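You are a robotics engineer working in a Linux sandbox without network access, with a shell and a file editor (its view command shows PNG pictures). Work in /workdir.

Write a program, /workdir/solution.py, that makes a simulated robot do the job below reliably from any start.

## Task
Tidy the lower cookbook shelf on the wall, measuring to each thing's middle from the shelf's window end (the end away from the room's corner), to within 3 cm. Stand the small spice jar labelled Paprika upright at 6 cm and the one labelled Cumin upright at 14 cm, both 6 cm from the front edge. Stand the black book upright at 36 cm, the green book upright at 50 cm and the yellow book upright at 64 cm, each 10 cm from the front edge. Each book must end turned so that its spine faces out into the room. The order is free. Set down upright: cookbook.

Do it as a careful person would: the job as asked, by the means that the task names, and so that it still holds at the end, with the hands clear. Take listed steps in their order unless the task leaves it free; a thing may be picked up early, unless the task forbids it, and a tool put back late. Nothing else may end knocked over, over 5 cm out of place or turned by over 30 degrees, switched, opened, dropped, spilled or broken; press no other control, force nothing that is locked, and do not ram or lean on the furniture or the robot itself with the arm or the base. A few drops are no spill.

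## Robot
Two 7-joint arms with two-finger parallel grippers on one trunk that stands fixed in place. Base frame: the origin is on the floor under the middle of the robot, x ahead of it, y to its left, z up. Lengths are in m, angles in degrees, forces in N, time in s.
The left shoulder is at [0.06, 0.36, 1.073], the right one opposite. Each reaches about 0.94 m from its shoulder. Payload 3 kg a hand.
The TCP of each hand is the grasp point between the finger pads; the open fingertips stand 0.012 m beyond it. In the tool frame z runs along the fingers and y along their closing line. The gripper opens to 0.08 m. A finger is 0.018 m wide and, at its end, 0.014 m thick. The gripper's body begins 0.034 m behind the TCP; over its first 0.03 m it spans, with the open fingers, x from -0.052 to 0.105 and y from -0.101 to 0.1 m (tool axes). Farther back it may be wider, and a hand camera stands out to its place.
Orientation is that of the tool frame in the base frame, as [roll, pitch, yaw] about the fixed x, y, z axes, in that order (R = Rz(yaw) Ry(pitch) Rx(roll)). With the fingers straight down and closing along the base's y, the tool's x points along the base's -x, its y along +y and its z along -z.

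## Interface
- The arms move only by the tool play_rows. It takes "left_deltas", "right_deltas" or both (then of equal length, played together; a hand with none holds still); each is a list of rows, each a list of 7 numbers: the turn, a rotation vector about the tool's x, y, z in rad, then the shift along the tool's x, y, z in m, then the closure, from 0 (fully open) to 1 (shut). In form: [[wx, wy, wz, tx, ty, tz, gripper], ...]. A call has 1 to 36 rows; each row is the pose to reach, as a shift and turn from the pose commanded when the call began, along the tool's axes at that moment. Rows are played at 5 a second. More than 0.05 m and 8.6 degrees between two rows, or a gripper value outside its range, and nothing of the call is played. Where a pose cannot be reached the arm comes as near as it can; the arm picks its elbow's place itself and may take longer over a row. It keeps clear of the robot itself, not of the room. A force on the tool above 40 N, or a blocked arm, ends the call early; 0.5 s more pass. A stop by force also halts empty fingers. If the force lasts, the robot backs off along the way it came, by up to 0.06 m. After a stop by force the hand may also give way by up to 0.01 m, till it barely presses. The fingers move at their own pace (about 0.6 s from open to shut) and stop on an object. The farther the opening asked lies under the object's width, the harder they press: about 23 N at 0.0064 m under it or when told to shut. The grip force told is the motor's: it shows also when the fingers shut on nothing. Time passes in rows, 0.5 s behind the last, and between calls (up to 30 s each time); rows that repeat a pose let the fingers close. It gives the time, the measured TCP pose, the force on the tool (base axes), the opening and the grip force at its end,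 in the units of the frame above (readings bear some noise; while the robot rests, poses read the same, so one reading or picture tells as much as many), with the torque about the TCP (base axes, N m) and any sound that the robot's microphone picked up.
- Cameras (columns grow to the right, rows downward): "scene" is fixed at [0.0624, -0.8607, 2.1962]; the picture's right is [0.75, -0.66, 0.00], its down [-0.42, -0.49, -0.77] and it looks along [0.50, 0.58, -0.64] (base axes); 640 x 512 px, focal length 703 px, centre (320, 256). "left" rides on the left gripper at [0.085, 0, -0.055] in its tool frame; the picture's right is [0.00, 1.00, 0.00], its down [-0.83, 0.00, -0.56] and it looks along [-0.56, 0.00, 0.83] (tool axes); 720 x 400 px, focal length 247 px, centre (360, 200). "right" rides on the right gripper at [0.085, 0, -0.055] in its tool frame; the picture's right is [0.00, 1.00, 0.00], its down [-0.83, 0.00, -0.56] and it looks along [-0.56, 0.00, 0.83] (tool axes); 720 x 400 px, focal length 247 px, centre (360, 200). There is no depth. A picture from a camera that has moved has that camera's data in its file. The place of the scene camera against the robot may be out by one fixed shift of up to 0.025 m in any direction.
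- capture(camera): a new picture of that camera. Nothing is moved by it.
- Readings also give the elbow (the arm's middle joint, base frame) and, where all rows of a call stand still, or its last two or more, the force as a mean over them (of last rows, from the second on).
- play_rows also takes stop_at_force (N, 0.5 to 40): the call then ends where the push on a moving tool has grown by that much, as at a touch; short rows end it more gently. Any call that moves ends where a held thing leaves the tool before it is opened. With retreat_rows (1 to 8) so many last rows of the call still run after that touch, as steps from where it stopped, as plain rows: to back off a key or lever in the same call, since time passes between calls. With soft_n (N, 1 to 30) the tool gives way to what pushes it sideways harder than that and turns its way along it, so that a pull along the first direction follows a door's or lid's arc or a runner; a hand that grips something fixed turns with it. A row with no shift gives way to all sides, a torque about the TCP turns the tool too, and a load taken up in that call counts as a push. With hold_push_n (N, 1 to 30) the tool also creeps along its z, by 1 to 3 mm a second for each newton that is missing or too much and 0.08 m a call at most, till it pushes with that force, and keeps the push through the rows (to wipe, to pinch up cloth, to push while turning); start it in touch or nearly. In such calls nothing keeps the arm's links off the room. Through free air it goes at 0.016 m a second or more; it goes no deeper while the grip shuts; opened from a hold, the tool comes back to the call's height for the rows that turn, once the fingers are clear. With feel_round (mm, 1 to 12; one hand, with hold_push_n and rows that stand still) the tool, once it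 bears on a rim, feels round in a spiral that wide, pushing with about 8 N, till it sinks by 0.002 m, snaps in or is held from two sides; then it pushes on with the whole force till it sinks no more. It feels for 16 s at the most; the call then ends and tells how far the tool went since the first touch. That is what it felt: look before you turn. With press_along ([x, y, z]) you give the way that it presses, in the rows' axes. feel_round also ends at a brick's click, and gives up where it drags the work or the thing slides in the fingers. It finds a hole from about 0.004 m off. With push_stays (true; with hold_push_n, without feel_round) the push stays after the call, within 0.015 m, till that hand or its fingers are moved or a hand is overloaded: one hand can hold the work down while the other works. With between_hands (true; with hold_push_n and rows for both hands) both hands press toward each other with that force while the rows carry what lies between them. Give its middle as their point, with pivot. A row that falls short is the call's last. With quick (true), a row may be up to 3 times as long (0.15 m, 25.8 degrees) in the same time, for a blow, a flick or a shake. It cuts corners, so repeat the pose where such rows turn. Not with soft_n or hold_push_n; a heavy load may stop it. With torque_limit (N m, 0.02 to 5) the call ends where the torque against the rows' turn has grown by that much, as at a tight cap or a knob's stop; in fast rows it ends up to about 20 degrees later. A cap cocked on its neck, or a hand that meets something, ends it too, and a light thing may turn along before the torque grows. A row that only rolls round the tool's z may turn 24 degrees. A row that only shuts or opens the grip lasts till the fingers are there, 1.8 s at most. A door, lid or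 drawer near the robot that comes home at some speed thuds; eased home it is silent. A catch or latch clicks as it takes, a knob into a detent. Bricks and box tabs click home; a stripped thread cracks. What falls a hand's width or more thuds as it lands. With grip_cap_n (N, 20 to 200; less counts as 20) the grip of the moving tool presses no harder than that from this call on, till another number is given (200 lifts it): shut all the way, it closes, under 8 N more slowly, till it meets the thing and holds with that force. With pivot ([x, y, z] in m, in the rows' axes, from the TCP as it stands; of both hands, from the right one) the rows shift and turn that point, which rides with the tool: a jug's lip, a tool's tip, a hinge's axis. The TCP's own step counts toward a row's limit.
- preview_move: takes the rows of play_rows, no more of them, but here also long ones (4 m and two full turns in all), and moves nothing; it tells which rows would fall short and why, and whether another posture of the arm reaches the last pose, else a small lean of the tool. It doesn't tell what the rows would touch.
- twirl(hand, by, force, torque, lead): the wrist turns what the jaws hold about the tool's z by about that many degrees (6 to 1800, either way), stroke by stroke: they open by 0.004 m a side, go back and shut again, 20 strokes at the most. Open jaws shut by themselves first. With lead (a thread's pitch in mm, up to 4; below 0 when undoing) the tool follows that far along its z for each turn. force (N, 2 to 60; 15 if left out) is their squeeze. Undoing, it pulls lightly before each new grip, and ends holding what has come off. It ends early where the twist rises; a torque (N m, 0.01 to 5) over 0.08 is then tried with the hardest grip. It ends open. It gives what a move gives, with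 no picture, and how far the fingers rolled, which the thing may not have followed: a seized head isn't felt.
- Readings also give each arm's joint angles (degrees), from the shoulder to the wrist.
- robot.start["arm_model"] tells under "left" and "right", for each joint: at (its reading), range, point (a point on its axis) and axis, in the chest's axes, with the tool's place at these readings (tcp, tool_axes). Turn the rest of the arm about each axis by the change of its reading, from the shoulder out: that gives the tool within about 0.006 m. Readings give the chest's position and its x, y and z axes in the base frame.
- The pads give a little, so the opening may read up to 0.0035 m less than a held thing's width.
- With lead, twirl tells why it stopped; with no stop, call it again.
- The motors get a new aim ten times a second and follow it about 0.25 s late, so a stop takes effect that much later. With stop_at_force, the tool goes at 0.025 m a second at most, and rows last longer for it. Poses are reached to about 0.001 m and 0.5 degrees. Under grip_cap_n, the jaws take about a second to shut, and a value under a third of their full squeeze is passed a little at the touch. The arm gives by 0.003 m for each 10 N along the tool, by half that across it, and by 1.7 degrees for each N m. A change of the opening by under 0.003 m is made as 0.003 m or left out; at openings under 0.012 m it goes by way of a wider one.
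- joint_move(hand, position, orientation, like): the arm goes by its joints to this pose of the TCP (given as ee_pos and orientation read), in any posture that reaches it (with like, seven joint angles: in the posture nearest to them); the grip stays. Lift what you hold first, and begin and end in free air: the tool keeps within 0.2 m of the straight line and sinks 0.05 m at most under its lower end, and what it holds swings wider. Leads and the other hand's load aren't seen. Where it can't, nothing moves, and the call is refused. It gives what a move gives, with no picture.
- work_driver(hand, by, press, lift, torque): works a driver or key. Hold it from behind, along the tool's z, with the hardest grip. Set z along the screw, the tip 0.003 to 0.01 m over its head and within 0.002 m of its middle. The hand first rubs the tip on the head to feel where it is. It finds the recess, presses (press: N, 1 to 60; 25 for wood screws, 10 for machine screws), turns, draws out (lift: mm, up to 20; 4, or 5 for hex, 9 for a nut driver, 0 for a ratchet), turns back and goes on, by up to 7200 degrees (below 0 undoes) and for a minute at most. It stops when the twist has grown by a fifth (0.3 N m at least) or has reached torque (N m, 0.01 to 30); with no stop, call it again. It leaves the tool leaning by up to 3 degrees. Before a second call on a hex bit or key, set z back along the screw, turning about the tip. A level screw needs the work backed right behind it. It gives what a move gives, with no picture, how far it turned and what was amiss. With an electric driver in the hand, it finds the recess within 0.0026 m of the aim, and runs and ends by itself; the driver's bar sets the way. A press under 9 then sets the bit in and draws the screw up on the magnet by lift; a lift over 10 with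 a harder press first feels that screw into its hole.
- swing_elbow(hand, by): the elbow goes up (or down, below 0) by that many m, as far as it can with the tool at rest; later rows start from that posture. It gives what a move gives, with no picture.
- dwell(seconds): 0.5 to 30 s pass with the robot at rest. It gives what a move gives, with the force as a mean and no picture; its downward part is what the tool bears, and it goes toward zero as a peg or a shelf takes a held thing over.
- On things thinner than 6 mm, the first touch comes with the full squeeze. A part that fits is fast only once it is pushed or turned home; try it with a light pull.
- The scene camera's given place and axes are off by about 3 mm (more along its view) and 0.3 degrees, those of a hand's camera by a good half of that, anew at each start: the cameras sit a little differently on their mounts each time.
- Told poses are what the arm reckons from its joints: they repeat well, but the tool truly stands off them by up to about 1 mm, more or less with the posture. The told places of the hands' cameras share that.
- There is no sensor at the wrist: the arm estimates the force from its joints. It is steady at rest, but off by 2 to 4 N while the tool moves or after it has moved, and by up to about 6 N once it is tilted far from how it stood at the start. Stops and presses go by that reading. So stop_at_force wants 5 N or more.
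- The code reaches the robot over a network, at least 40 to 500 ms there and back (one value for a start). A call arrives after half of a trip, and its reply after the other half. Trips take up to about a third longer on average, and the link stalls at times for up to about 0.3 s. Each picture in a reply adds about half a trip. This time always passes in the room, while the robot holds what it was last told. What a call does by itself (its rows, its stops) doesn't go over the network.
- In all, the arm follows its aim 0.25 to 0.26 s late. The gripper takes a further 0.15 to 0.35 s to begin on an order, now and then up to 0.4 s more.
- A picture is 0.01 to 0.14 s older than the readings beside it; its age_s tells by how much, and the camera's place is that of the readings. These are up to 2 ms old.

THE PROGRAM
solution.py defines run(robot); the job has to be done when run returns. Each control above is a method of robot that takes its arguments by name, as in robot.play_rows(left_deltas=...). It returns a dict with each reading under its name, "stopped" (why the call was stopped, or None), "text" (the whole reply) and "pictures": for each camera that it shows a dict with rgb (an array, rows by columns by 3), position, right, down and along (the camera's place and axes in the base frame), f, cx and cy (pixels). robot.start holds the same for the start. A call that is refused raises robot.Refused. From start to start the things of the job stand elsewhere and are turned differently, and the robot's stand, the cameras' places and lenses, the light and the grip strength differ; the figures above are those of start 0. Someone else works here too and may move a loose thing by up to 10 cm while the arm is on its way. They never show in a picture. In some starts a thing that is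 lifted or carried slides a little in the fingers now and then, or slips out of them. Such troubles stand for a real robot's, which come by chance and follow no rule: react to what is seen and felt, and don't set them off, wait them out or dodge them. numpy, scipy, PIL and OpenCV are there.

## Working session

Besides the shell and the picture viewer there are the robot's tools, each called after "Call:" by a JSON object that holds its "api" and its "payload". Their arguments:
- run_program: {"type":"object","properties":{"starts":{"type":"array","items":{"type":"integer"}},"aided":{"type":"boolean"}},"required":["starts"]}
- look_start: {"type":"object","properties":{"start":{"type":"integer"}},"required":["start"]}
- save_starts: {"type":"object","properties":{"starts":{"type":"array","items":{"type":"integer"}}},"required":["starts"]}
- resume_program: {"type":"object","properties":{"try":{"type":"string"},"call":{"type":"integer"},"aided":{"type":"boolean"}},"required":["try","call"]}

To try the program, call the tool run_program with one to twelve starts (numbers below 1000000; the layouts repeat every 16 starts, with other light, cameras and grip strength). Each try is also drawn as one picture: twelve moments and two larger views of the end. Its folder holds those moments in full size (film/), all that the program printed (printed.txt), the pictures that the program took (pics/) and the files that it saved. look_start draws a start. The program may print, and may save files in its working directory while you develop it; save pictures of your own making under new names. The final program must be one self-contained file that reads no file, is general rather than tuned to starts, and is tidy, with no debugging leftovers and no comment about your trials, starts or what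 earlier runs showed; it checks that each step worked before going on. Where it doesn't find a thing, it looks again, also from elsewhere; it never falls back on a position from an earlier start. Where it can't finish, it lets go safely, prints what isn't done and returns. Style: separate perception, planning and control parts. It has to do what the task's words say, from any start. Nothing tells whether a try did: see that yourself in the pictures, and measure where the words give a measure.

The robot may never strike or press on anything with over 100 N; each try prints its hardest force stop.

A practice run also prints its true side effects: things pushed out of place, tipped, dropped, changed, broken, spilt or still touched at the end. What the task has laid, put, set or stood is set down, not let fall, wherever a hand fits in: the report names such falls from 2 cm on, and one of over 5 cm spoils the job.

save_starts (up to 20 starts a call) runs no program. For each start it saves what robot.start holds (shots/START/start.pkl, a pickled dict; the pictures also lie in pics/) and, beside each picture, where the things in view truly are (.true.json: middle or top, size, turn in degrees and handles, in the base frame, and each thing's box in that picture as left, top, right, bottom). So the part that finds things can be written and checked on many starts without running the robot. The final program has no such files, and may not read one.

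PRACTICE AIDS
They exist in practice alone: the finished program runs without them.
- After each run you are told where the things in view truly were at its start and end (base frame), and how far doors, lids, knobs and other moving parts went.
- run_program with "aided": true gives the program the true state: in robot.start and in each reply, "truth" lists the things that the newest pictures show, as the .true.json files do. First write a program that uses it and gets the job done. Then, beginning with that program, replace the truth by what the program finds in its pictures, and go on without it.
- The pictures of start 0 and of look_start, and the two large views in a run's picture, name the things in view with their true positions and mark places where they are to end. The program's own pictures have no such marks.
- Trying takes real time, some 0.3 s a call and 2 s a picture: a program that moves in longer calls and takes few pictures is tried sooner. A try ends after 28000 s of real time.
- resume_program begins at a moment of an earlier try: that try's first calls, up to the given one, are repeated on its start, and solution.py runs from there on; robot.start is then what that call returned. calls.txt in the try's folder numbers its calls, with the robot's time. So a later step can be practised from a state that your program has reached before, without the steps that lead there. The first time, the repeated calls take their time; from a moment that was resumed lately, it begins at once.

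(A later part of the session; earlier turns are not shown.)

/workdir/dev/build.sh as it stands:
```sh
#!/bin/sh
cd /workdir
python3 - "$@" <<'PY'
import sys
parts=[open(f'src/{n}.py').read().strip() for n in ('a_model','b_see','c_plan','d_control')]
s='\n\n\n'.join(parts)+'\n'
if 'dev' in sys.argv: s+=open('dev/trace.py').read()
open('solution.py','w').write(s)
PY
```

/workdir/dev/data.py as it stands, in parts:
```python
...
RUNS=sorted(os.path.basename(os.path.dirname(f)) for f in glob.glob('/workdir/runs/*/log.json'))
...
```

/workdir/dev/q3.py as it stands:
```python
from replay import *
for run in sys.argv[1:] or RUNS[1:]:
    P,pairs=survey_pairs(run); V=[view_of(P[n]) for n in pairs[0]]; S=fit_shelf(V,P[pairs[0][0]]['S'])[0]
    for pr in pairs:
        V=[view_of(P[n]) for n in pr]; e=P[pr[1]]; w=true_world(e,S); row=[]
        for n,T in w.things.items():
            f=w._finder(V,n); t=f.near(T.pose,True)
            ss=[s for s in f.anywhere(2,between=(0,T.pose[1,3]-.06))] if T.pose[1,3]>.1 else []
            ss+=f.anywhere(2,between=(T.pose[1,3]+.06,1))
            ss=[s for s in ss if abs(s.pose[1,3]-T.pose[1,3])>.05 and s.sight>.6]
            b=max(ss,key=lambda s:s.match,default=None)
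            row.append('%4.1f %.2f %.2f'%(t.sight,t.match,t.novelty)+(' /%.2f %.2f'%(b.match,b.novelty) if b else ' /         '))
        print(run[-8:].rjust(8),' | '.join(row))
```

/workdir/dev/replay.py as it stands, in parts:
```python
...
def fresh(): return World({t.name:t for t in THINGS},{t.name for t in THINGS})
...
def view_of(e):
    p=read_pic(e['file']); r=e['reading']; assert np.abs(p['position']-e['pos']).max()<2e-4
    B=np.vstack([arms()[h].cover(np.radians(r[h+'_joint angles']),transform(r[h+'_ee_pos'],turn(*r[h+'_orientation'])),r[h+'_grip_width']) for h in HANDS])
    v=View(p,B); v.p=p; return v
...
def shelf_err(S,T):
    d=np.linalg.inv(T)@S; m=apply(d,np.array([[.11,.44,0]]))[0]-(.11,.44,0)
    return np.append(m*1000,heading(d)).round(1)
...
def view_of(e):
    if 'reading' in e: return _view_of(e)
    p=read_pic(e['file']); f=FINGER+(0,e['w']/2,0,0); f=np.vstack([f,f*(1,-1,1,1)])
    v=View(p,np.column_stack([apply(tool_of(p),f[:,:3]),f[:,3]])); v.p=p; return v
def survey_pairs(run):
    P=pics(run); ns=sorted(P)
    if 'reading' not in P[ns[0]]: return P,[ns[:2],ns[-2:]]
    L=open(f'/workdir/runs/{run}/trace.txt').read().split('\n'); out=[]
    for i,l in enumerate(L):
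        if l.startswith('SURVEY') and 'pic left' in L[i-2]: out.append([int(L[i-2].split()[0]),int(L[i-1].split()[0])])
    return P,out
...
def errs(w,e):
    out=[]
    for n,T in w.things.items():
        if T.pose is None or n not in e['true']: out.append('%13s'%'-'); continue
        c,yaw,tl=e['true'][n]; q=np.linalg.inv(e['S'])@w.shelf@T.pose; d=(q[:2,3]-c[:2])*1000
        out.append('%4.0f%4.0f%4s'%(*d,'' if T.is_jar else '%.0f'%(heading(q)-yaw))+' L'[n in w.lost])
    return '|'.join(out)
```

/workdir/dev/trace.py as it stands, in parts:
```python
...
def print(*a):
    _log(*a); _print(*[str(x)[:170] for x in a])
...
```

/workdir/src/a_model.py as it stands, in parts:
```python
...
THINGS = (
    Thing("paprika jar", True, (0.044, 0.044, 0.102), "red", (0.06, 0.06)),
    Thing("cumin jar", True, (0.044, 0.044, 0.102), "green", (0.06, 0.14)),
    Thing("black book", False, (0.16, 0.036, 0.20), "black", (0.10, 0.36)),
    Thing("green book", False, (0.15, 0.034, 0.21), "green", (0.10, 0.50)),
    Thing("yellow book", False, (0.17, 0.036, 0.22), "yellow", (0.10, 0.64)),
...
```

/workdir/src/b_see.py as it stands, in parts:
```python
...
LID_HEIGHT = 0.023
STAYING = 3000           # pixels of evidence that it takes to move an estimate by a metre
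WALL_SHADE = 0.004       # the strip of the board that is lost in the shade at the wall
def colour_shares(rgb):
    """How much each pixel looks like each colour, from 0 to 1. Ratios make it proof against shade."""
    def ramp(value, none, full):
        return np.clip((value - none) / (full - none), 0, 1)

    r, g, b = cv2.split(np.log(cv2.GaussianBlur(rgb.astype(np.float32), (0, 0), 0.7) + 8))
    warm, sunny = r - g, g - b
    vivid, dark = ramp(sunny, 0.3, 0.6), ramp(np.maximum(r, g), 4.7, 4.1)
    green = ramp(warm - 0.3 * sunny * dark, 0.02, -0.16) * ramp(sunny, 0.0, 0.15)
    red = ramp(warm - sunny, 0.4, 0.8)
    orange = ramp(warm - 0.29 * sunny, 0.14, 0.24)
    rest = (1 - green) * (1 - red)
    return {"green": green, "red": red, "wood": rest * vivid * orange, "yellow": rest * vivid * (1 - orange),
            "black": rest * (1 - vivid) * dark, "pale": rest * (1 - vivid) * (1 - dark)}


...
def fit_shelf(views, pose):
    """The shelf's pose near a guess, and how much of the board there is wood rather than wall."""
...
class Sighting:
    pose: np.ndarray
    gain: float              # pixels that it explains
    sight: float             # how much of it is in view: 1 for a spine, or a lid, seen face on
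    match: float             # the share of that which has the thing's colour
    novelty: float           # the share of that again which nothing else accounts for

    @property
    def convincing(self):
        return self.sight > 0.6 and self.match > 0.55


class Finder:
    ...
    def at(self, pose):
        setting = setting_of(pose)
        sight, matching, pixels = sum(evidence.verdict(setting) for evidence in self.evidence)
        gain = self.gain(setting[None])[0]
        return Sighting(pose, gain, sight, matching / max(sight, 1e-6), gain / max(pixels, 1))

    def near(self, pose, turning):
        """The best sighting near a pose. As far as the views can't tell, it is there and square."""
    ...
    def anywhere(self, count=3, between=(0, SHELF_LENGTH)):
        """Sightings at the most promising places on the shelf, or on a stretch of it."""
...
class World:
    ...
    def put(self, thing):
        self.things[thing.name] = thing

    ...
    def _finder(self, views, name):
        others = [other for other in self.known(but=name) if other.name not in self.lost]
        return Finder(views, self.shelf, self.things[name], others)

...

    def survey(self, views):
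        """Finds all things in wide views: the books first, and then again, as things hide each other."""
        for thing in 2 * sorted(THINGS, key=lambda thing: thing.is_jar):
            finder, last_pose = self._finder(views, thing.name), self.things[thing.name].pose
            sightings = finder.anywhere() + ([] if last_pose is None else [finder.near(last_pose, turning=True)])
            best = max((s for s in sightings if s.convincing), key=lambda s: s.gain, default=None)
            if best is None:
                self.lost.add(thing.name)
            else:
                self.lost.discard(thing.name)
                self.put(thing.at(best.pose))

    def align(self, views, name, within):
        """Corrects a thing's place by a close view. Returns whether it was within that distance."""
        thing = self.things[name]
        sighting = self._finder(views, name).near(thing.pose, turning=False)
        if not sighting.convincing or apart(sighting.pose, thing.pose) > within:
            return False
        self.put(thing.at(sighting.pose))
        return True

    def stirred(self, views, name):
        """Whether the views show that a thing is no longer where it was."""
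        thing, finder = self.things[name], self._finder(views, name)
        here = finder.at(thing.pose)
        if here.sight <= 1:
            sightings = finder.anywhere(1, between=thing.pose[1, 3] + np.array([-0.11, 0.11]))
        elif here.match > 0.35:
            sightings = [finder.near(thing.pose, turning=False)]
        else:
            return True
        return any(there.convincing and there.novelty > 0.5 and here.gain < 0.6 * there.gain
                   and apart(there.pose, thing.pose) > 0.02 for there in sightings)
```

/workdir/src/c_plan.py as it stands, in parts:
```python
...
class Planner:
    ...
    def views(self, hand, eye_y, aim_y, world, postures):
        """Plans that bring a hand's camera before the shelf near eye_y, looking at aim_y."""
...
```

```bash
cd /workdir; cat > dev/q5.py <<'EOF'
from replay import *
E=[]
for run in sys.argv[1:] or RUNS[1:]:
    P,pairs=survey_pairs(run); V=[view_of(P[n]) for n in pairs[0]]; w=fresh(); w.shelf=fit_shelf(V,P[pairs[0][0]]['S'])[0]
    for k,pr in enumerate(pairs):
        V=[view_of(P[n]) for n in pr]; w.survey(V); print(run[-8:].rjust(8),errs(w,P[pr[1]]),shelf_err(w.shelf,P[pr[1]]['S']) if k==0 else '')
EOF
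python3 dev/q5.py
python3 - <<'EOF'
p='src/b_see.py'; s=open(p).read()
old="""    vivid, dark = ramp(sunny, 0.3, 0.6), ramp(np.maximum(r, g), 4.7, 4.1)
"""
new="""    dark = ramp(np.maximum(r, g), 4.7, 4.1)
    vivid = ramp(sunny - 0.16 * dark, 0.3, 0.6)
"""
assert old in s; s=s.replace(old,new)
old=s[s.index("    def survey(self, views):"):s.index("    def align(self")]
new='''    def survey(self, views):
        """Finds all things in wide views. As they hide each other, a lenient pass comes first."""
        for match, thing in itertools.product((0.3, GOOD_MATCH), sorted(THINGS, key=lambda thing: thing.is_jar)):
            finder, last_pose = self._finder(views, thing.name), self.things[thing.name].pose
            sightings = finder.anywhere() + ([] if last_pose is None else [finder.near(last_pose, turning=True)])
            best = max((s for s in sightings if s.convinces(match)), key=lambda s: s.gain, default=None)
            if best is None:
                self.lost.add(thing.name)
            else:
                self.lost.discard(thing.name)
                self.put(thing.at(best.pose))

'''
s=s.replace(old,new)
s=s.replace('''    @property
    def convincing(self):
        return self.sight > 0.6 and self.match > 0.55
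''','''    def convinces(self, match=GOOD_MATCH):
        return self.sight > 0.5 and self.match > match
''')
s=s.replace('sighting.convincing','sighting.convinces()').replace('there.convincing','there.convinces()')
s=s.replace("STAYING = 3000 ","GOOD_MATCH = 0.55        # the share of a cover or lid that must show its colour\nSTAYING = 3000 ")
open(p,'w').write(s)
EOF
echo; python3 dev/q5.py; python3 dev/q3.py
```

```text
8_start5   -0   1     |  -2   2     |   2   2  -0 |  -0   0   1 |  -1   2  -0  [-0.8  0.8  0.  -0. ]
8_start5   -2  -1     |  -0  -1     |   3   2  -0 |  -1   1   2 |  -1   1   1  
9_start1   -3   1     |  -4   0     |   2  -0  -1 |  -1  -1  -0 |  -1  -1  -1  [ 0.5  0.8  0.  -0. ]
9_start1    1   1     |  -3   1     |   1   1   1 |  -3  -2   1 |  -3   1   3  
_start11   -3   2     |  -3   3     |  -0   0  -1 |  -3  -0   0 |  -2   1   0  [-1.2  2.4  0.  -0.4]
_start11    5  -2     |   3  -2     |   7   2  -0 |   2   0   2 |   2  -0   0  
_start12   -2  -2     |  -2  -1     |   3   0   0 |   1  -0   0 |  -1   1   0  [-3.6 -2.7  0.   0. ]
_start12   -4  -3     |  -2  -3     |   2  -2   0 |   1  -1   0 |   1   1   1  
9_start2    2   1     |   2   2     |   2   2  -0 |  -0   2   0 |   0   2  -0  [1.8 1.5 0.  0.3]
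9_start2    4   0     |   3   1     |   3   3   1 |  -0   2   1 |  -1   2  -0  
9_start3    0  -0     |  -2   2     |  -0   3  -1 |  -3   1  -0 |  -3   1   0  [ 1.5  0.3  0.  -0.2]
9_start3    2  -2     |   0  -1     |   3   4   1 |  -2   2   0 |  -5  -0  -1  
9_start6    3  -1     |   4  -1     |   8   2  -1 |   5   2   1 |   3   4   0  [ 3.3 -0.8  0.  -0.1]
9_start6    1  -2     |   2  -3     |   8  -0  -0 |   2   1   2 |   5   2   2  
0_start4   -4  -3     |  -2  -1     |   3   0  -0 |   3   1   0 |  -1   3  -0  [-2.6  2.4  0.   0.3]
0_start4   -1   0     |  -3   1     |   0   2   1 |   2   1   0 |  -0   3  -1  
0_start4   -1   0     |  -2   2     |  10   9   1 |  -2  -0   2 |  -3   0   1  
0_start7   -1  -1     |  -1   1     |   3  -1  -0 |   0  -2   0 |   0  -1   0  [ 2.4  0.5  0.  -0.4]
0_start7    3  -0     |  -1   0     |   4   2   1 |  -2  -2   1 |  -2  -4  -1  

8_start5   -0   1     |  -2   2     |   0   2  -0 |  -0   0   1 |  -2   1  -0  [-0.8  0.8  0.  -0. ]
8_start5   -2  -1     |  -0  -1     |   2   2  -0 |  -2   1   2 |  -1   1   1  
9_start1   -3   1     |  -4   0     |   1  -0  -1 |  -1  -1  -0 |  -2  -1  -1  [ 0.5  1.4  0.  -0. ]
9_start1   -0   1     |  -3   1     |  -0   1   1 |  -3  -2   1 |  -3  -1   1  
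_start11   -3   2     |  -3   2     |  -1   1  -1 |  -3  -0   0 |  -3   1   0  [-1.2  2.4  0.  -0.4]
_start11    5  -2     |   3  -2     |   6   2  -1 |   2   0   2 |   3  -0   0  
_start12   -2  -1     |  -5   1     |   2   0   0 |   1  -0   0 |  -1   1   0  [-3.6 -2.7  0.   0. ]
_start12   -5  -2     |  -2  -3     |   2  -1   0 |   1  -0   0 |   1   1   1  
9_start2    2   1     |   1   2     |   2   2  -0 |  -0   2   0 |  -0   3   0  [1.5 1.5 0.  0.2]
9_start2    4   0     |   3   1     |   2   3   1 |  -1   2   1 |  -1   2   0  
9_start3    0  -0     |  -2   2     |  -1   2  -1 |  -3   1  -0 |  -3   1   0  [ 1.5  0.3  0.  -0.2]
9_start3    2  -1     |   0  -1     |   2   4   0 |  -2   2   0 |  -5  -0  -1  
9_start6    3  -0     |   4  -1     |   7   2  -0 |   5   2   1 |   2   4   1  [ 3.3 -0.8  0.  -0.1]
9_start6    1  -1     |   2  -3     |   6  -1  -1 |   2   1   2 |   5   1   1  
0_start4   -4  -3     |  -2  -1     |   3   0  -0 |   3   1   0 |  -1   3  -0  [-2.6  2.4  0.   0.3]
0_start4   -2   0     |  -3   1     |  -0   2   1 |   1   1  -0 |  -0   3  -1  
0_start4   -1   0     |  -2   2     |   9   9   1 |  -2  -0   2 |  -3   0   1  
0_start7   -1  -0     |  -1   1     |   2  -0  -0 |   0  -2   0 |   0  -1   0  [ 2.4  0.5  0.  -0.4]
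0_start7    2  -0     |  -1   0     |   2   2   0 |  -2  -2   1 |  -2  -4  -1  
8_start5  3.2 0.82 1.45 /          |  3.2 0.92 0.80 /          |  6.3 0.75 0.50 /          |  2.8 0.91 0.97 /0.63 0.74 |  3.1 0.92 0.79 /0.54 0.44
8_start5  3.1 0.78 1.27 /          |  3.3 0.86 0.82 /          |  6.7 0.80 0.53 /          |  6.4 0.86 0.95 /          |  5.0 0.85 0.79 /         
9_start1  3.0 0.71 0.98 /          |  3.0 0.86 0.88 /          |  6.8 0.75 0.51 /          |  2.9 0.90 0.97 /0.69 0.76 |  3.4 0.93 0.80 /0.57 0.37
9_start1  2.8 0.78 1.06 /          |  3.0 0.81 0.84 /          |  6.9 0.78 0.53 /          |  6.6 0.85 0.95 /          |  5.2 0.88 0.80 /         
_start11  3.0 0.74 1.69 /          |  2.8 0.91 0.44 /          |  6.1 0.80 0.53 /          |  3.0 0.88 0.96 /0.63 0.69 |  3.4 0.89 0.80 /0.55 0.35
_start11  2.9 0.77 1.80 /          |  3.1 0.78 0.84 /          |  6.9 0.80 0.54 /          |  6.4 0.86 0.96 /          |  5.2 0.86 0.80 /         
_start12  3.1 0.76 1.49 /          |  3.1 0.88 0.60 /          |  6.3 0.78 0.51 /          |  2.9 0.88 0.95 /0.66 0.73 |  3.4 0.89 0.79 /0.54 0.31
_start12  2.0 0.87 1.67 /          |  3.4 0.82 0.75 /          |  7.0 0.78 0.54 /          |  5.5 0.84 0.96 /          |  4.6 0.89 0.79 /0.52 0.34
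9_start2  3.1 0.79 1.53 /          |  3.1 0.86 0.86 /          |  6.8 0.79 0.52 /          |  2.9 0.91 0.98 /0.64 0.72 |  3.4 0.88 0.80 /         
9_start2  2.7 0.76 1.22 /          |  3.0 0.80 0.74 /          |  6.9 0.82 0.55 /          |  6.5 0.86 0.95 /          |  5.2 0.78 0.77 /         
9_start3  3.0 0.81 1.84 /          |  3.0 0.88 0.88 /          |  6.8 0.73 0.50 /          |  3.0 0.92 0.98 /0.65 0.72 |  3.4 0.90 0.79 /         
9_start3  2.8 0.84 1.88 /          |  3.0 0.82 0.82 /          |  6.9 0.78 0.54 /          |  6.5 0.86 0.96 /          |  5.2 0.79 0.77 /         
9_start6  3.0 0.73 1.21 /          |  3.0 0.84 0.80 /          |  6.8 0.75 0.52 /          |  2.8 0.88 0.96 /0.62 0.74 |  3.3 0.89 0.78 /0.54 0.38
9_start6  2.8 0.74 1.11 /          |  3.0 0.79 0.79 /          |  6.8 0.77 0.53 /          |  6.5 0.87 0.94 /          |  5.1 0.91 0.80 /         
0_start4  3.1 0.70 1.26 /          |  3.1 0.85 0.64 /          |  6.3 0.73 0.50 /          |  3.0 0.87 0.96 /0.70 0.79 |  3.3 0.91 0.79 /         
0_start4  3.1 0.78 1.12 /          |  3.1 0.75 0.76 /          |  7.8 0.73 0.50 /0.60 0.22 |  6.0 0.78 0.89 /          |  3.4 0.94 0.79 /         
0_start4  3.1 0.77 1.15 /          |  3.1 0.76 0.77 /          |  6.8 0.78 0.52 /          |  6.4 0.86 0.94 /          |  5.3 0.84 0.79 /         
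0_start7  3.0 0.84 0.92 /          |  3.0 0.85 0.74 /          |  6.6 0.74 0.51 /          |  2.9 0.87 0.98 /0.69 0.79 |  3.3 0.86 0.81 /0.53 0.40
0_start7  2.8 0.70 0.99 /          |  3.0 0.76 0.72 /          |  6.8 0.76 0.52 /          |  6.5 0.83 0.94 /          |  5.1 0.82 0.78 /         
```

```bash
cd /workdir; dev/build.sh dev; python3 -c "import solution"
```

```text
(no output)
```

Call:
{"api": "run_program", "payload": {"starts": [8,9,10,13,14,15,21,37], "aided": true}}

```text
start 8: the program ran to its end; ended at 301 s after 173 calls; force stops 0; side effects: none; picture: runs/011_start8/film.png
truly, at the start (base frame, m): paprika jar middle [0.755, -0.114, 1.209], turned -174.0 degrees; lower cookbook shelf top [0.79, 0.04, 1.16], turned 90.0 degrees; cumin jar middle [0.753, -0.006, 1.209], turned 107.0 degrees; cookbook middle [0.765, 0.203, 1.26], turned -90.0 degrees; cookbook middle [0.76, 0.289, 1.265], turned -90.0 degrees; cookbook middle [0.77, 0.379, 1.27], turned -90.0 degrees
truly, at the end (base frame, m): paprika jar middle [0.736, -0.342, 1.209], turned 161.0 degrees; cumin jar middle [0.733, -0.26, 1.209], turned 81.0 degrees; cookbook middle [0.782, -0.043, 1.26], turned -90.0 degrees; cookbook middle [0.778, 0.095, 1.265], turned -91.0 degrees; cookbook middle [0.778, 0.236, 1.27], turned -90.0 degrees; cumin jar flip lid middle [0.734, -0.26, 1.261], turned to -0.0 degrees (shut 0.0, open 125.0); woven basket middle [0.764, -0.21, 1.57], turned -90.0 degrees; cookbook middle [0.779, 0.347, 1.531], turned -88.0 degrees; paprika jar flip lid middle [0.736, -0.341, 1.261], turned to -0.0 degrees (shut 0.0, open 125.0)
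truly, parts that move: cumin jar flip lid turns from 0 (shut) to 125 (open) degrees: -0 at the start, -0 to -0 on the way, -0 at the end; paprika jar flip lid turns from 0 (shut) to 125 (open) degrees: -0 at the start, -0 to -0 on the way, -0 at the end; waffle iron lid turns from 0 (shut) to 100 (open) degrees: -0 at the start, -0 to -0 on the way, -0 at the end
SURVEY pap(74 288) cum(73 395) bla(86 605 y0) gre(79 689 y0) yel(89 781 y0)
MOVE pap right c1.1 p12 y0 up z0.065 d0.019 
MOVE cum right c0.5 p12 y0 up z0.065 d0.019 
MOVE bla right c0.5 p-0 y0 up z0.100 d0.023 
MOVE gre left c1.9 p40 y0 down z0.192 d0.011 
MOVE yel left c1.5 p30 y0 up z0.180 d0.013 
Looking again: stopped in row 3 (left hand): the force on the tool changed by as much as was asked; the commanded pose now lies on the row's line, as far along as the too
SURVEY pap(57 59) cum(52 140) bla(103 360 y0) gre(96 496 y0) yel(88 701 y1)
MOVE yel left c1.1 p8 y1 up z0.100 d0.025 
Looking again: stopped in row 8 (left hand): the arm was blocked (forearm on something outside); the commanded pose is now the measured one
SURVEY pap(57 59) cum(54 141) bla(104 361 y0) gre(97 498 y1) yel(89 703 y1)
MOVE yel left c1.1 p22 y1 up z0.175 d0.019 
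Looking again: stopped in row 7 (left hand): the arm was blocked (forearm on something outside); the commanded pose is now the measured one
Looking again: stopped in row 6 (left hand): the arm was blocked (forearm on something outside); the commanded pose is now the measured one
SURVEY pap(57 58) cum(54 140) bla(106 361 y-0) gre(97 499 y1) yel(89 705 y2)
MOVE yel left c2.1 p15 y2 up z0.160 d0.017 
SURVEY pap(57 58) cum(52 140) bla(103 359 y0) gre(96 496 y0) yel(95 635 y-0)
Done: both jars and all three books stand in their places.
END cpu 50 real 745

start 9: the program ran to its end; ended at 321 s after 177 calls; force stops 0; side effects: none; picture: runs/011_start9/film.png
truly, at the start (base frame, m): paprika jar middle [0.793, -0.039, 1.209], turned 142.0 degrees; lower cookbook shelf top [0.84, -0.01, 1.16], turned 90.0 degrees; cumin jar middle [0.802, 0.05, 1.209], turned -135.0 degrees; cookbook middle [0.815, 0.153, 1.26], turned -90.0 degrees; cookbook middle [0.81, 0.239, 1.265], turned -90.0 degrees; cookbook middle [0.82, 0.329, 1.27], turned -90.0 degrees; woven basket middle [0.814, -0.26, 1.57], turned -90.0 degrees; paprika jar flip lid middle [0.794, -0.038, 1.261], turned to -0.0 degrees (shut 0.0, open 125.0)
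truly, at the end (base frame, m): paprika jar middle [0.79, -0.393, 1.209], turned 117.0 degrees; cumin jar middle [0.792, -0.313, 1.209], turned -180.0 degrees; cookbook middle [0.834, -0.094, 1.26], turned -90.0 degrees; cookbook middle [0.834, 0.047, 1.265], turned -90.0 degrees; cookbook middle [0.828, 0.186, 1.27], turned -91.0 degrees; cumin jar flip lid middle [0.792, -0.312, 1.261], turned to -0.0 degrees (shut 0.0, open 125.0); paprika jar flip lid middle [0.791, -0.392, 1.261], turned to -0.0 degrees (shut 0.0, open 125.0); cookbook middle [0.829, 0.297, 1.531], turned -88.0 degrees; woven basket middle [0.814, -0.26, 1.57], turned -90.0 degrees
truly, parts that move: paprika jar flip lid turns from 0 (shut) to 125 (open) degrees: -0 at the start, -0 to -0 on the way, -0 at the end; cumin jar flip lid turns from 0 (shut) to 125 (open) degrees: -0 at the start, -0 to -0 on the way, -0 at the end; waffle iron lid turns from 0 (shut) to 100 (open) degrees: -0 at the start, -0 to -0 on the way, -0 at the end
SURVEY pap(61 416) cum(69 504) bla(84 606 y-0) gre(78 690 y-0) yel(89 781 y0)
MOVE pap right c1.1 p22 y0 up z0.069 d0.019 
MOVE cum right c2.0 p12 y45 up z0.065 d0.020 
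MOVE bla left c0.9 p-0 y-0 up z0.100 d0.023 
MOVE gre left c2.2 p8 y-0 up z0.100 d0.019 
MOVE yel left c1.7 p34 y0 down z0.198 d0.021 
SURVEY pap(58 60) cum(60 140) bla(103 361 y0) gre(101 499 y1) yel(88 626 y-10)
MOVE yel left c1.5 p34 y-10 down z0.198 d0.021 
SURVEY pap(58 60) cum(60 140) bla(103 360 y-0) gre(100 499 y1) yel(91 625 y-10)
Done: both jars and all three books stand in their places.
END cpu 48 real 855

start 10: the program ran to its end; ended at 294 s after 157 calls; force stops 0; side effects: none; picture: runs/011_start10/film.png
truly, at the start (base frame, m): paprika jar middle [0.622, -0.08, 1.209], turned -87.0 degrees; lower cookbook shelf top [0.69, -0.01, 1.16], turned 90.0 degrees; cumin jar middle [0.621, 0.068, 1.209], turned 163.0 degrees; cookbook middle [0.665, 0.153, 1.26], turned -90.0 degrees; cookbook middle [0.66, 0.239, 1.265], turned -90.0 degrees; cookbook middle [0.67, 0.329, 1.27], turned -90.0 degrees; paprika jar flip lid middle [0.621, -0.08, 1.261], turned to -0.0 degrees (shut 0.0, open 125.0); cumin jar flip lid middle [0.621, 0.069, 1.261], turned to -0.0 degrees (shut 0.0, open 125.0); woven basket middle [0.664, -0.26, 1.57], turned -90.0 degrees; cookbook middle [0.679, 0.297, 1.531], turned -88.0 degrees
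truly, at the end (base frame, m): paprika jar middle [0.645, -0.391, 1.209], turned -112.0 degrees; cumin jar middle [0.643, -0.31, 1.209], turned 123.0 degrees; cookbook middle [0.682, -0.089, 1.26], turned -90.0 degrees; cookbook middle [0.684, 0.051, 1.265], turned -90.0 degrees; cookbook middle [0.682, 0.191, 1.27], turned -90.0 degrees; cumin jar flip lid middle [0.644, -0.31, 1.261], turned to -0.0 degrees (shut 0.0, open 125.0); woven basket middle [0.664, -0.26, 1.57], turned -90.0 degrees; cookbook middle [0.679, 0.297, 1.531], turned -88.0 degrees; paprika jar flip lid middle [0.644, -0.39, 1.261], turned to -0.0 degrees (shut 0.0, open 125.0)
truly, parts that move: paprika jar flip lid turns from 0 (shut) to 125 (open) degrees: -0 at the start, -0 to -0 on the way, -0 at the end; cumin jar flip lid turns from 0 (shut) to 125 (open) degrees: -0 at the start, -0 to -0 on the way, -0 at the end; waffle iron lid turns from 0 (shut) to 100 (open) degrees: -0 at the start, -0 to -0 on the way, -0 at the end; water filter tap turns from 0 (shut) to 45 (open) degrees: 0 at the start, 0 to 0 on the way, 0 at the end
SURVEY pap(42 369) cum(40 518) bla(89 604 y-0) gre(82 690 y0) yel(93 783 y0)
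MOVE pap right c1.0 p12 y0 up z0.065 d0.019 
MOVE cum left c0.8 p12 y15 up z0.065 d0.019 
MOVE bla right c0.6 p-0 y-0 up z0.100 d0.023 
MOVE gre right c1.4 p-0 y0 up z0.100 d0.023 
Looking again: the paprika jar seems to have moved
SURVEY pap(67 57) cum(62 138) bla(106 360 y-0) gre(82 690 y-0) yel(93 782 y0)
MOVE gre left c1.3 p-0 y-0 up z0.100 d0.023 
MOVE yel left c0.8 p8 y0 up z0.100 d0.025 
SURVEY pap(66 57) cum(62 138) bla(106 361 y0) gre(103 499 y1) yel(102 638 y-1)
Done: both jars and all three books stand in their places.
END cpu 47 real 739

start 13: the program ran to its end; ended at 357 s after 173 calls; force stops 0; side effects: none; picture: runs/011_start13/film.png
truly, at the start (base frame, m): paprika jar middle [0.609, -0.186, 1.209], turned -112.0 degrees; lower cookbook shelf top [0.64, -0.01, 1.16], turned 90.0 degrees; cumin jar middle [0.609, -0.028, 1.209], turned -98.0 degrees; cookbook middle [0.615, 0.153, 1.26], turned -90.0 degrees; cookbook middle [0.61, 0.239, 1.265], turned -90.0 degrees; cookbook middle [0.62, 0.329, 1.27], turned -90.0 degrees; woven basket middle [0.614, -0.26, 1.57], turned -90.0 degrees; cumin jar flip lid middle [0.608, -0.028, 1.261], turned to -0.0 degrees (shut 0.0, open 125.0); cookbook middle [0.629, 0.297, 1.531], turned -88.0 degrees; paprika jar flip lid middle [0.608, -0.186, 1.261], turned to -0.0 degrees (shut 0.0, open 125.0)
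truly, at the end (base frame, m): paprika jar middle [0.587, -0.388, 1.209], turned -99.0 degrees; cumin jar middle [0.59, -0.309, 1.209], turned -98.0 degrees; cookbook middle [0.627, -0.089, 1.26], turned -90.0 degrees; cookbook middle [0.628, 0.051, 1.265], turned -90.0 degrees; cookbook middle [0.629, 0.191, 1.27], turned -90.0 degrees; cumin jar flip lid middle [0.589, -0.309, 1.261], turned to -0.0 degrees (shut 0.0, open 125.0); woven basket middle [0.614, -0.26, 1.57], turned -90.0 degrees; cookbook middle [0.629, 0.297, 1.531], turned -88.0 degrees; paprika jar flip lid middle [0.587, -0.388, 1.261], turned to -0.0 degrees (shut 0.0, open 125.0)
truly, parts that move: cumin jar flip lid turns from 0 (shut) to 125 (open) degrees: -0 at the start, -0 to -0 on the way, -0 at the end; paprika jar flip lid turns from 0 (shut) to 125 (open) degrees: -0 at the start, -0 to -0 on the way, -0 at the end; waffle iron lid turns from 0 (shut) to 100 (open) degrees: -0 at the start, -0 to -0 on the way, -0 at the end
SURVEY pap(78 264) cum(77 421) bla(87 604 y0) gre(79 679 y-10) yel(89 781 y0)
MOVE pap right c1.2 p12 y-15 up z0.065 d0.019 
MOVE cum left c0.6 p12 y0 up z0.065 d0.019 
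MOVE bla right c0.7 p-0 y0 up z0.100 d0.017 
Looking again: no move was found
SURVEY pap(60 60) cum(58 139) bla(100 361 y0) gre(81 690 y0) yel(89 781 y0)
MOVE gre right c0.6 p-0 y0 up z0.100 d0.023 
Looking again: stopped in row 6 (right hand): the force on the tool changed by as much as was asked; the commanded pose now lies on the row's line, as far along as the to
SURVEY pap(60 60) cum(58 139) bla(100 362 y1) gre(66 547 y1) yel(89 781 y0)
MOVE gre right c0.8 p-0 y1 up z0.100 d0.017 
MOVE yel right c0.8 p-0 y0 up z0.100 d0.029 
SURVEY pap(60 60) cum(58 139) bla(100 362 y0) gre(97 500 y2) yel(98 642 y1)
Done: both jars and all three books stand in their places.
END cpu 53 real 914

start 14: the program ran to its end; ended at 232 s after 140 calls; force stops 0; side effects: none; picture: runs/011_start14/film.png
truly, at the start (base frame, m): paprika jar middle [0.703, -0.188, 1.209], turned 41.0 degrees; lower cookbook shelf top [0.74, -0.01, 1.16], turned 90.0 degrees; cumin jar middle [0.708, -0.022, 1.209], turned -75.0 degrees; cookbook middle [0.715, 0.153, 1.26], turned -90.0 degrees; cookbook middle [0.71, 0.239, 1.265], turned -90.0 degrees; cookbook middle [0.72, 0.329, 1.27], turned -90.0 degrees; woven basket middle [0.714, -0.26, 1.57], turned -90.0 degrees
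truly, at the end (base frame, m): paprika jar middle [0.691, -0.388, 1.209], turned 31.0 degrees; cumin jar middle [0.693, -0.31, 1.209], turned -101.0 degrees; cookbook middle [0.731, -0.09, 1.26], turned -90.0 degrees; cookbook middle [0.733, 0.05, 1.265], turned -90.0 degrees; cookbook middle [0.728, 0.19, 1.27], turned -90.0 degrees; cumin jar flip lid middle [0.692, -0.31, 1.261], turned to -0.0 degrees (shut 0.0, open 125.0); woven basket middle [0.714, -0.26, 1.57], turned -90.0 degrees; cookbook middle [0.729, 0.297, 1.531], turned -88.0 degrees; paprika jar flip lid middle [0.691, -0.389, 1.261], turned to -0.0 degrees (shut 0.0, open 125.0)
truly, parts that move: paprika jar flip lid turns from 0 (shut) to 125 (open) degrees: -0 at the start, -0 to -0 on the way, -0 at the end; cumin jar flip lid turns from 0 (shut) to 125 (open) degrees: -0 at the start, -0 to -0 on the way, -0 at the end; waffle iron lid turns from 0 (shut) to 100 (open) degrees: -0 at the start, -0 to -0 on the way, -0 at the end
SURVEY pap(74 260) cum(74 429) bla(84 605 y2) gre(78 688 y1) yel(88 778 y0)
MOVE pap right c0.8 p12 y-15 up z0.065 d0.019 
MOVE cum right c0.5 p12 y0 up z0.065 d0.019 
MOVE bla right c0.4 p-0 y2 up z0.100 d0.023 
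MOVE gre right c0.5 p-0 y1 up z0.100 d0.023 
MOVE yel left c1.3 p22 y0 up z0.175 d0.019 
SURVEY pap(61 59) cum(60 139) bla(101 362 y1) gre(100 498 y1) yel(95 639 y1)
Done: both jars and all three books stand in their places.
END cpu 33 real 595

start 15: the program ran to its end; ended at 242 s after 146 calls; force stops 0; side effects: none; picture: runs/011_start15/film.png
truly, at the start (base frame, m): paprika jar middle [0.69, -0.13, 1.209], turned -90.0 degrees; lower cookbook shelf top [0.74, -0.01, 1.16], turned 90.0 degrees; cumin jar middle [0.677, 0.092, 1.209], turned 95.0 degrees; cookbook middle [0.715, 0.153, 1.26], turned -90.0 degrees; cookbook middle [0.71, 0.239, 1.265], turned -90.0 degrees; cookbook middle [0.72, 0.329, 1.27], turned -90.0 degrees; cumin jar flip lid middle [0.678, 0.092, 1.261], turned to -0.0 degrees (shut 0.0, open 125.0); paprika jar flip lid middle [0.689, -0.13, 1.261], turned to -0.0 degrees (shut 0.0, open 125.0); woven basket middle [0.714, -0.26, 1.57], turned -90.0 degrees; cookbook middle [0.729, 0.297, 1.531], turned -88.0 degrees
truly, at the end (base frame, m): paprika jar middle [0.684, -0.392, 1.209], turned -104.0 degrees; cumin jar middle [0.689, -0.312, 1.209], turned 36.0 degrees; cookbook middle [0.729, -0.093, 1.26], turned -91.0 degrees; cookbook middle [0.73, 0.047, 1.265], turned -90.0 degrees; cookbook middle [0.73, 0.187, 1.27], turned -91.0 degrees; cumin jar flip lid middle [0.69, -0.313, 1.261], turned to -0.0 degrees (shut 0.0, open 125.0); paprika jar flip lid middle [0.684, -0.392, 1.261], turned to -0.0 degrees (shut 0.0, open 125.0); cookbook middle [0.729, 0.297, 1.531], turned -88.0 degrees; woven basket middle [0.714, -0.26, 1.57], turned -90.0 degrees
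truly, parts that move: cumin jar flip lid turns from 0 (shut) to 125 (open) degrees: -0 at the start, -0 to -0 on the way, -0 at the end; paprika jar flip lid turns from 0 (shut) to 125 (open) degrees: -0 at the start, -0 to -0 on the way, -0 at the end; waffle iron lid turns from 0 (shut) to 100 (open) degrees: -0 at the start, -0 to -0 on the way, -0 at the end; water filter tap turns from 0 (shut) to 45 (open) degrees: 0 at the start, 0 to 0 on the way, 0 at the end
SURVEY pap(59 319) cum(49 542) bla(90 602 y-0) gre(86 688 y0) yel(96 782 y-1)
MOVE pap right c1.1 p12 y15 up z0.065 d0.019 
MOVE cum right c1.7 p12 y60 up z0.065 d0.021 
MOVE bla left c0.7 p-0 y-0 up z0.100 d0.023 
MOVE gre left c1.2 p8 y0 up z0.100 d0.019 
MOVE yel left c0.7 p8 y-1 up z0.100 d0.025 
SURVEY pap(54 59) cum(58 139) bla(102 360 y1) gre(100 496 y2) yel(100 635 y-1)
Done: both jars and all three books stand in their places.
END cpu 38 real 654

start 21: the program ran to its end; ended at 289 s after 154 calls; force stops 0; side effects: none; picture: runs/011_start21/film.png
truly, at the start (base frame, m): paprika jar middle [0.521, 0.322, 1.209], turned 16.0 degrees; lower cookbook shelf top [0.46, 0.445, 1.16], turned 135.0 degrees; cumin jar middle [0.407, 0.45, 1.209], turned -135.0 degrees; cookbook middle [0.327, 0.543, 1.26], turned -45.0 degrees; cookbook middle [0.262, 0.6, 1.265], turned -45.0 degrees; cookbook middle [0.206, 0.671, 1.27], turned -45.0 degrees; cumin jar flip lid middle [0.406, 0.451, 1.261], turned to -0.0 degrees (shut 0.0, open 125.0); paprika jar flip lid middle [0.521, 0.321, 1.261], turned to -0.0 degrees (shut 0.0, open 125.0); cookbook middle [0.235, 0.655, 1.531], turned -43.0 degrees; woven basket middle [0.618, 0.25, 1.57], turned -45.0 degrees
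truly, at the end (base frame, m): paprika jar middle [0.688, 0.144, 1.209], turned -4.0 degrees; cumin jar middle [0.633, 0.2, 1.209], turned 171.0 degrees; cookbook middle [0.504, 0.383, 1.26], turned -45.0 degrees; cookbook middle [0.404, 0.481, 1.265], turned -45.0 degrees; cookbook middle [0.307, 0.581, 1.27], turned -46.0 degrees; cookbook middle [0.235, 0.655, 1.531], turned -43.0 degrees; cumin jar flip lid middle [0.633, 0.201, 1.261], turned to -0.0 degrees (shut 0.0, open 125.0); paprika jar flip lid middle [0.688, 0.143, 1.261], turned to -0.0 degrees (shut 0.0, open 125.0); woven basket middle [0.618, 0.25, 1.57], turned -45.0 degrees
truly, parts that move: cumin jar flip lid turns from 0 (shut) to 125 (open) degrees: -0 at the start, -0 to -0 on the way, -0 at the end; paprika jar flip lid turns from 0 (shut) to 125 (open) degrees: -0 at the start, -0 to -0 on the way, -0 at the end; waffle iron lid turns from 0 (shut) to 100 (open) degrees: -0 at the start, -0 to -0 on the way, -0 at the end; waffle iron switch turns from 0 (shut) to 44 (open) degrees: -0 at the start, -0 to -0 on the way, -0 at the end
SURVEY pap(63 307) cum(73 478) bla(85 599 y0) gre(78 684 y1) yel(88 775 y0)
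MOVE pap right c0.9 p12 y45 up z0.065 d0.020 
MOVE cum left c1.6 p12 y30 up z0.065 d0.019 
MOVE bla right c1.2 p-0 y0 up z0.100 d0.023 
MOVE gre left c3.3 p40 y1 down z0.192 d0.011 
MOVE yel left c3.5 p40 y0 down z0.202 d0.023 
SURVEY pap(56 63) cum(57 142) bla(98 362 y0) gre(94 500 y1) yel(95 639 y-0)
Done: both jars and all three books stand in their places.
END cpu 51 real 730

start 37: the program ran to its end; ended at 419 s after 180 calls; force stops 0; side effects: none; picture: runs/011_start37/film.png
truly, at the start (base frame, m): paprika jar middle [0.521, 0.322, 1.209], turned 16.0 degrees; lower cookbook shelf top [0.46, 0.445, 1.16], turned 135.0 degrees; cumin jar middle [0.407, 0.45, 1.209], turned -135.0 degrees; cookbook middle [0.327, 0.543, 1.26], turned -45.0 degrees; cookbook middle [0.262, 0.6, 1.265], turned -45.0 degrees; cookbook middle [0.206, 0.671, 1.27], turned -45.0 degrees; cumin jar flip lid middle [0.406, 0.451, 1.261], turned to -0.0 degrees (shut 0.0, open 125.0); paprika jar flip lid middle [0.521, 0.321, 1.261], turned to -0.0 degrees (shut 0.0, open 125.0); cookbook middle [0.235, 0.655, 1.531], turned -43.0 degrees; woven basket middle [0.618, 0.25, 1.57], turned -45.0 degrees
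truly, at the end (base frame, m): paprika jar middle [0.69, 0.144, 1.209], turned -6.0 degrees; cumin jar middle [0.636, 0.199, 1.209], turned 170.0 degrees; cookbook middle [0.506, 0.382, 1.26], turned -45.0 degrees; cookbook middle [0.407, 0.48, 1.265], turned -46.0 degrees; cookbook middle [0.307, 0.578, 1.27], turned -46.0 degrees; cookbook middle [0.235, 0.655, 1.531], turned -43.0 degrees; cumin jar flip lid middle [0.636, 0.199, 1.261], turned to -0.0 degrees (shut 0.0, open 125.0); paprika jar flip lid middle [0.69, 0.143, 1.261], turned to -0.0 degrees (shut 0.0, open 125.0); woven basket middle [0.618, 0.25, 1.57], turned -45.0 degrees
truly, parts that move: cumin jar flip lid turns from 0 (shut) to 125 (open) degrees: -0 at the start, -0 to -0 on the way, -0 at the end; paprika jar flip lid turns from 0 (shut) to 125 (open) degrees: -0 at the start, -0 to -0 on the way, -0 at the end; waffle iron lid turns from 0 (shut) to 100 (open) degrees: -0 at the start, -0 to -0 on the way, -0 at the end
SURVEY pap(62 307) cum(73 480) bla(85 601 y-0) gre(78 685 y0) yel(88 777 y0)
MOVE pap right c0.9 p12 y45 up z0.065 d0.020 
MOVE cum left c1.6 p12 y30 up z0.065 d0.019 
MOVE bla right c1.2 p-0 y-0 up z0.100 d0.017 
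Looking again: stopped in row 8 (right hand): the force on the tool changed by as much as was asked; the commanded pose now lies on the row's line, as far along as the to
SURVEY pap(59 61) cum(57 139) bla(94 435 y-0) gre(78 686 y0) yel(88 777 y0)
MOVE bla right c0.8 p-0 y-0 up z0.100 d0.029 
MOVE gre left c3.8 p40 y0 down z0.192 d0.011 
MOVE yel left c5.6 p40 y0 down z0.202 d0.017 
SURVEY pap(59 61) cum(57 139) bla(100 362 y0) gre(94 500 y0) yel(92 637 y-1)
Done: both jars and all three books stand in their places.
END cpu 58 real 1023
```

```bash
cd /workdir; awk '/MOVE yel/{f=1} f' runs/011_start8/trace.txt | cut -c1-200 | grep -v -e 'pic right$' -e preview | head -75
```

```text
MOVE yel left c1.5 p30 y0 up z0.180 d0.013 
   104 play_ left t188 (-0.418 0.762 0.711) F [-0.8, 0.2, 1.8] w 0.05 0.0 [39, -42, -9, 78, -37, 35, -23] 
   105 play_ left t191 (-0.521 1.048 0.699) F [-2.0, 0.7, 2.6] w 0.05 0.1 [53, -61, -21, 76, -49, 29, -72] 
   106 play_ left t194 (-0.283 1.036 0.574) F [-2.3, 0.7, 1.3] w 0.05 0.0 [63, -62, -36, 89, -61, 32, -110] 
   107 play_ left t198 (-0.047 0.778 0.214) F [-0.9, 0.6, 1.4] w 0.05 0.0 [73, -47, -53, 118, -72, 44, -138] 
   108 pic left
      align True yel(90 782 y0)
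   110 play_ left t200 (-0.047 0.777 0.214) F [-1.9, -0.8, 0.7] w 0.0619 0.1 [73, -47, -53, 118, -72, 44, -138] 
   111 play_ left t201 (-0.029 0.778 0.208) F [-2.6, -1.3, 0.6] w 0.0619 0.1 [75, -45, -56, 115, -72, 42, -138] 
   112 pic left
      align True yel(91 783 y0)
   114 play_ left t205 (0.020 0.778 0.180) F [-2.0, -0.2, 0.3] w 0.0619 0.2 [83, -40, -67, 110, -73, 36, -136] 
   115 pic left
   116 play_ left t207 (0.020 0.779 0.180) F [-1.3, -0.5, 0.9] w 0.0359 32.8 [83, -40, -67, 110, -73, 36, -137] 
   117 play_ left t208 (0.021 0.779 0.190) F [-1.5, 0.5, -7.2] w 0.0359 32.5 [84, -40, -67, 109, -72, 38, -138] 
   118 play_ left t212 (0.029 0.710 0.196) F [-5.1, 3.6, 3.0] w 0.0365 32.6 [90, -34, -68, 107, -73, 38, -131] 
   119 pic left yel(0.089 0.715 0.111 y2 t2)
   121 play_ left t214 (0.032 0.696 0.196) F [-4.0, 2.3, 0.9] w 0.0361 32.6 [91, -32, -69, 106, -72, 37, -131] stopped in row 3 (left hand): the force on the tool changed by as much as was asked; the 
   122 play_ left t216 (0.016 0.697 0.187) F [0.5, 0.8, 0.6] w 0.0359 32.5 [86, -33, -65, 110, -74, 36, -128] stopped in row 3 (left hand): the force on the tool changed by as much as was asked; the c
   123 play_ left t218 (0.014 0.696 0.187) F [-2.9, 0.2, -0.4] w 0.0521 0.0 [86, -33, -65, 111, -75, 36, -128] 
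Looking again: stopped in row 3 (left hand): the force on the tool changed by as much as was asked; the commanded pose now lies on the row's line, as far along as the tool got
   124 play_ left t221 (-0.045 0.696 0.218) F [-2.8, -1.0, 1.3] w 0.0521 0.1 [76, -40, -50, 117, -75, 44, -128] 
   125 play_ left t224 (-0.140 0.594 0.277) F [-3.3, -0.8, -0.6] w 0.0521 0.0 [77, -45, -36, 118, -58, 47, -92] 
   126 play_ left t226 (-0.195 0.573 0.299) F [-2.7, -0.5, -0.2] w 0.0521 0.0 [73, -46, -28, 117, -42, 53, -57] 
   127 play_ left t228 (-0.198 0.607 0.292) F [-3.1, -1.4, 0.6] w 0.0521 0.0 [64, -43, -26, 114, -30, 61, -23] 
   128 play_ left t229 (-0.165 0.683 0.265) F [-2.3, -0.1, 0.0] w 0.0521 0.1 [54, -37, -28, 108, -20, 70, 6] 
   129 pic left yel(0.090 0.699 0.110 y0 t0)
SURVEY pap(57 59) cum(52 140) bla(103 360 y0) gre(96 496 y0) yel(88 701 y1)
MOVE yel left c1.1 p8 y1 up z0.100 d0.025 
   131 play_ left t238 (-0.115 0.835 0.081) F [-1.3, 0.7, 0.6] w 0.0521 0.1 [57, -62, -61, 141, -74, 27, -78] 
   132 play_ left t240 (-0.123 0.790 0.043) F [-1.4, 0.1, 1.0] w 0.0521 0.0 [57, -57, -66, 145, -94, 12, -87] stopped in row 8 (left hand): the arm was blocked (forearm on something outside); the comm
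Looking again: stopped in row 8 (left hand): the arm was blocked (forearm on something outside); the commanded pose is now the measured one
   133 play_ left t244 (-0.079 0.867 0.153) F [-2.4, 1.3, 1.7] w 0.0521 0.1 [47, -40, -44, 132, -110, 42, -69] 
   134 play_ left t246 (-0.208 0.699 0.175) F [-2.4, -0.5, 1.9] w 0.0521 0.1 [51, -62, -43, 144, -129, 7, -88] 
   135 pic left
SURVEY pap(57 59) cum(54 141) bla(104 361 y0) gre(97 498 y1) yel(89 703 y1)
MOVE yel left c1.1 p22 y1 up z0.175 d0.019 
   137 play_ left t254 (-0.186 0.762 0.288) F [-2.6, 0.0, 0.3] w 0.0521 0.0 [59, -66, -41, 135, -132, 21, -69] stopped in row 7 (left hand): the arm was blocked (forearm on something outside); the com
Looking again: stopped in row 7 (left hand): the arm was blocked (forearm on something outside); the commanded pose is now the measured one
   138 play_ left t257 (-0.276 0.664 0.316) F [-2.2, -1.0, 1.0] w 0.0521 0.0 [62, -69, -34, 136, -138, 8, -65] stopped in row 6 (left hand): the arm was blocked (forearm on something outside); the com
Looking again: stopped in row 6 (left hand): the arm was blocked (forearm on something outside); the commanded pose is now the measured one
   139 play_ left t259 (-0.231 0.679 0.240) F [-3.3, -0.8, 1.4] w 0.0521 0.2 [53, -62, -37, 139, -138, 5, -70] 
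   140 play_ left t260 (-0.209 0.699 0.175) F [-2.0, -1.1, 1.5] w 0.0521 0.1 [45, -57, -38, 142, -138, 2, -73] 
   141 pic left
SURVEY pap(57 58) cum(54 140) bla(106 361 y-0) gre(97 499 y1) yel(89 705 y2)
MOVE yel left c2.1 p15 y2 up z0.160 d0.017 
   143 play_ left t268 (-0.286 0.854 0.462) F [-1.9, 1.2, 2.1] w 0.0521 0.0 [52, -64, -23, 132, -150, 69, -64] 
   144 play_ left t271 (-0.045 0.697 0.178) F [-2.9, 1.4, 0.7] w 0.0521 0.0 [73, -41, -53, 124, -103, 33, -102] 
   145 pic left
      align True yel(90 703 y2)
   147 play_ left t273 (-0.046 0.696 0.178) F [-2.9, 1.2, -0.1] w 0.0619 0.1 [73, -41, -53, 125, -103, 34, -102] 
   148 play_ left t274 (-0.030 0.696 0.174) F [-3.2, 0.0, 0.4] w 0.0619 0.0 [76, -40, -56, 122, -104, 32, -102] 
   149 pic left
      align True yel(90 704 y2)
   151 play_ left t278 (0.022 0.700 0.161) F [-2.7, -0.6, 1.5] w 0.0619 0.1 [86, -34, -69, 114, -107, 28, -98] 
   152 pic left
   153 play_ left t280 (0.021 0.699 0.160) F [-2.5, -1.4, 1.8] w 0.0361 33.5 [86, -34, -69, 114, -107, 27, -98] 
   154 play_ left t281 (0.023 0.700 0.170) F [-1.7, 0.0, -7.8] w 0.0359 32.5 [86, -33, -69, 113, -103, 28, -102] 
   155 play_ left t284 (0.044 0.637 0.175) F [-3.1, 1.9, -3.0] w 0.0359 33.1 [99, -28, -76, 107, -104, 29, -98] 
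   156 pic left yel(0.109 0.637 0.117 y0 t5)
   158 play_ left t286 (0.028 0.637 0.162) F [4.1, -1.2, 9.1] w 0.0359 32.7 [94, -29, -72, 111, -107, 29, -94] 
   159 play_ left t288 (0.028 0.636 0.162) F [-2.0, -1.8, 1.4] w 0.0521 0.1 [94, -29, -72, 111, -107, 29, -95] 
   160 play_ left t292 (-0.045 0.637 0.176) F [-2.5, -0.1, 2.0] w 0.0521 0.1 [78, -38, -53, 123, -104, 36, -98] 
   161 pic left yel(0.098 0.636 0.110 y0 t0)
      align True yel(98 639 y-0)
   163 play_ left t296 (-0.112 0.658 0.242) F [-2.0, -1.1, 0.5] w 0.0521 0.0 [77, -51, -41, 124, -82, 50, -57] 
   164 play_ left t299 (-0.149 0.680 0.267) F [-1.7, -1.7, 1.4] w 0.0521 0.2 [75, -52, -35, 118, -58, 62, -16] 
   165 play_ left t301 (-0.165 0.683 0.265) F [-2.0, -2.5, 1.3] w 0.0521 0.1 [73, -45, -36, 107, -35, 76, 15] 
   166 pic left
SURVEY pap(57 58) cum(52 140) bla(103 359 y0) gre(96 496 y0) yel(95 635 y-0)
Done: both jars and all three books stand in their places.
END cpu 50 real 745
```

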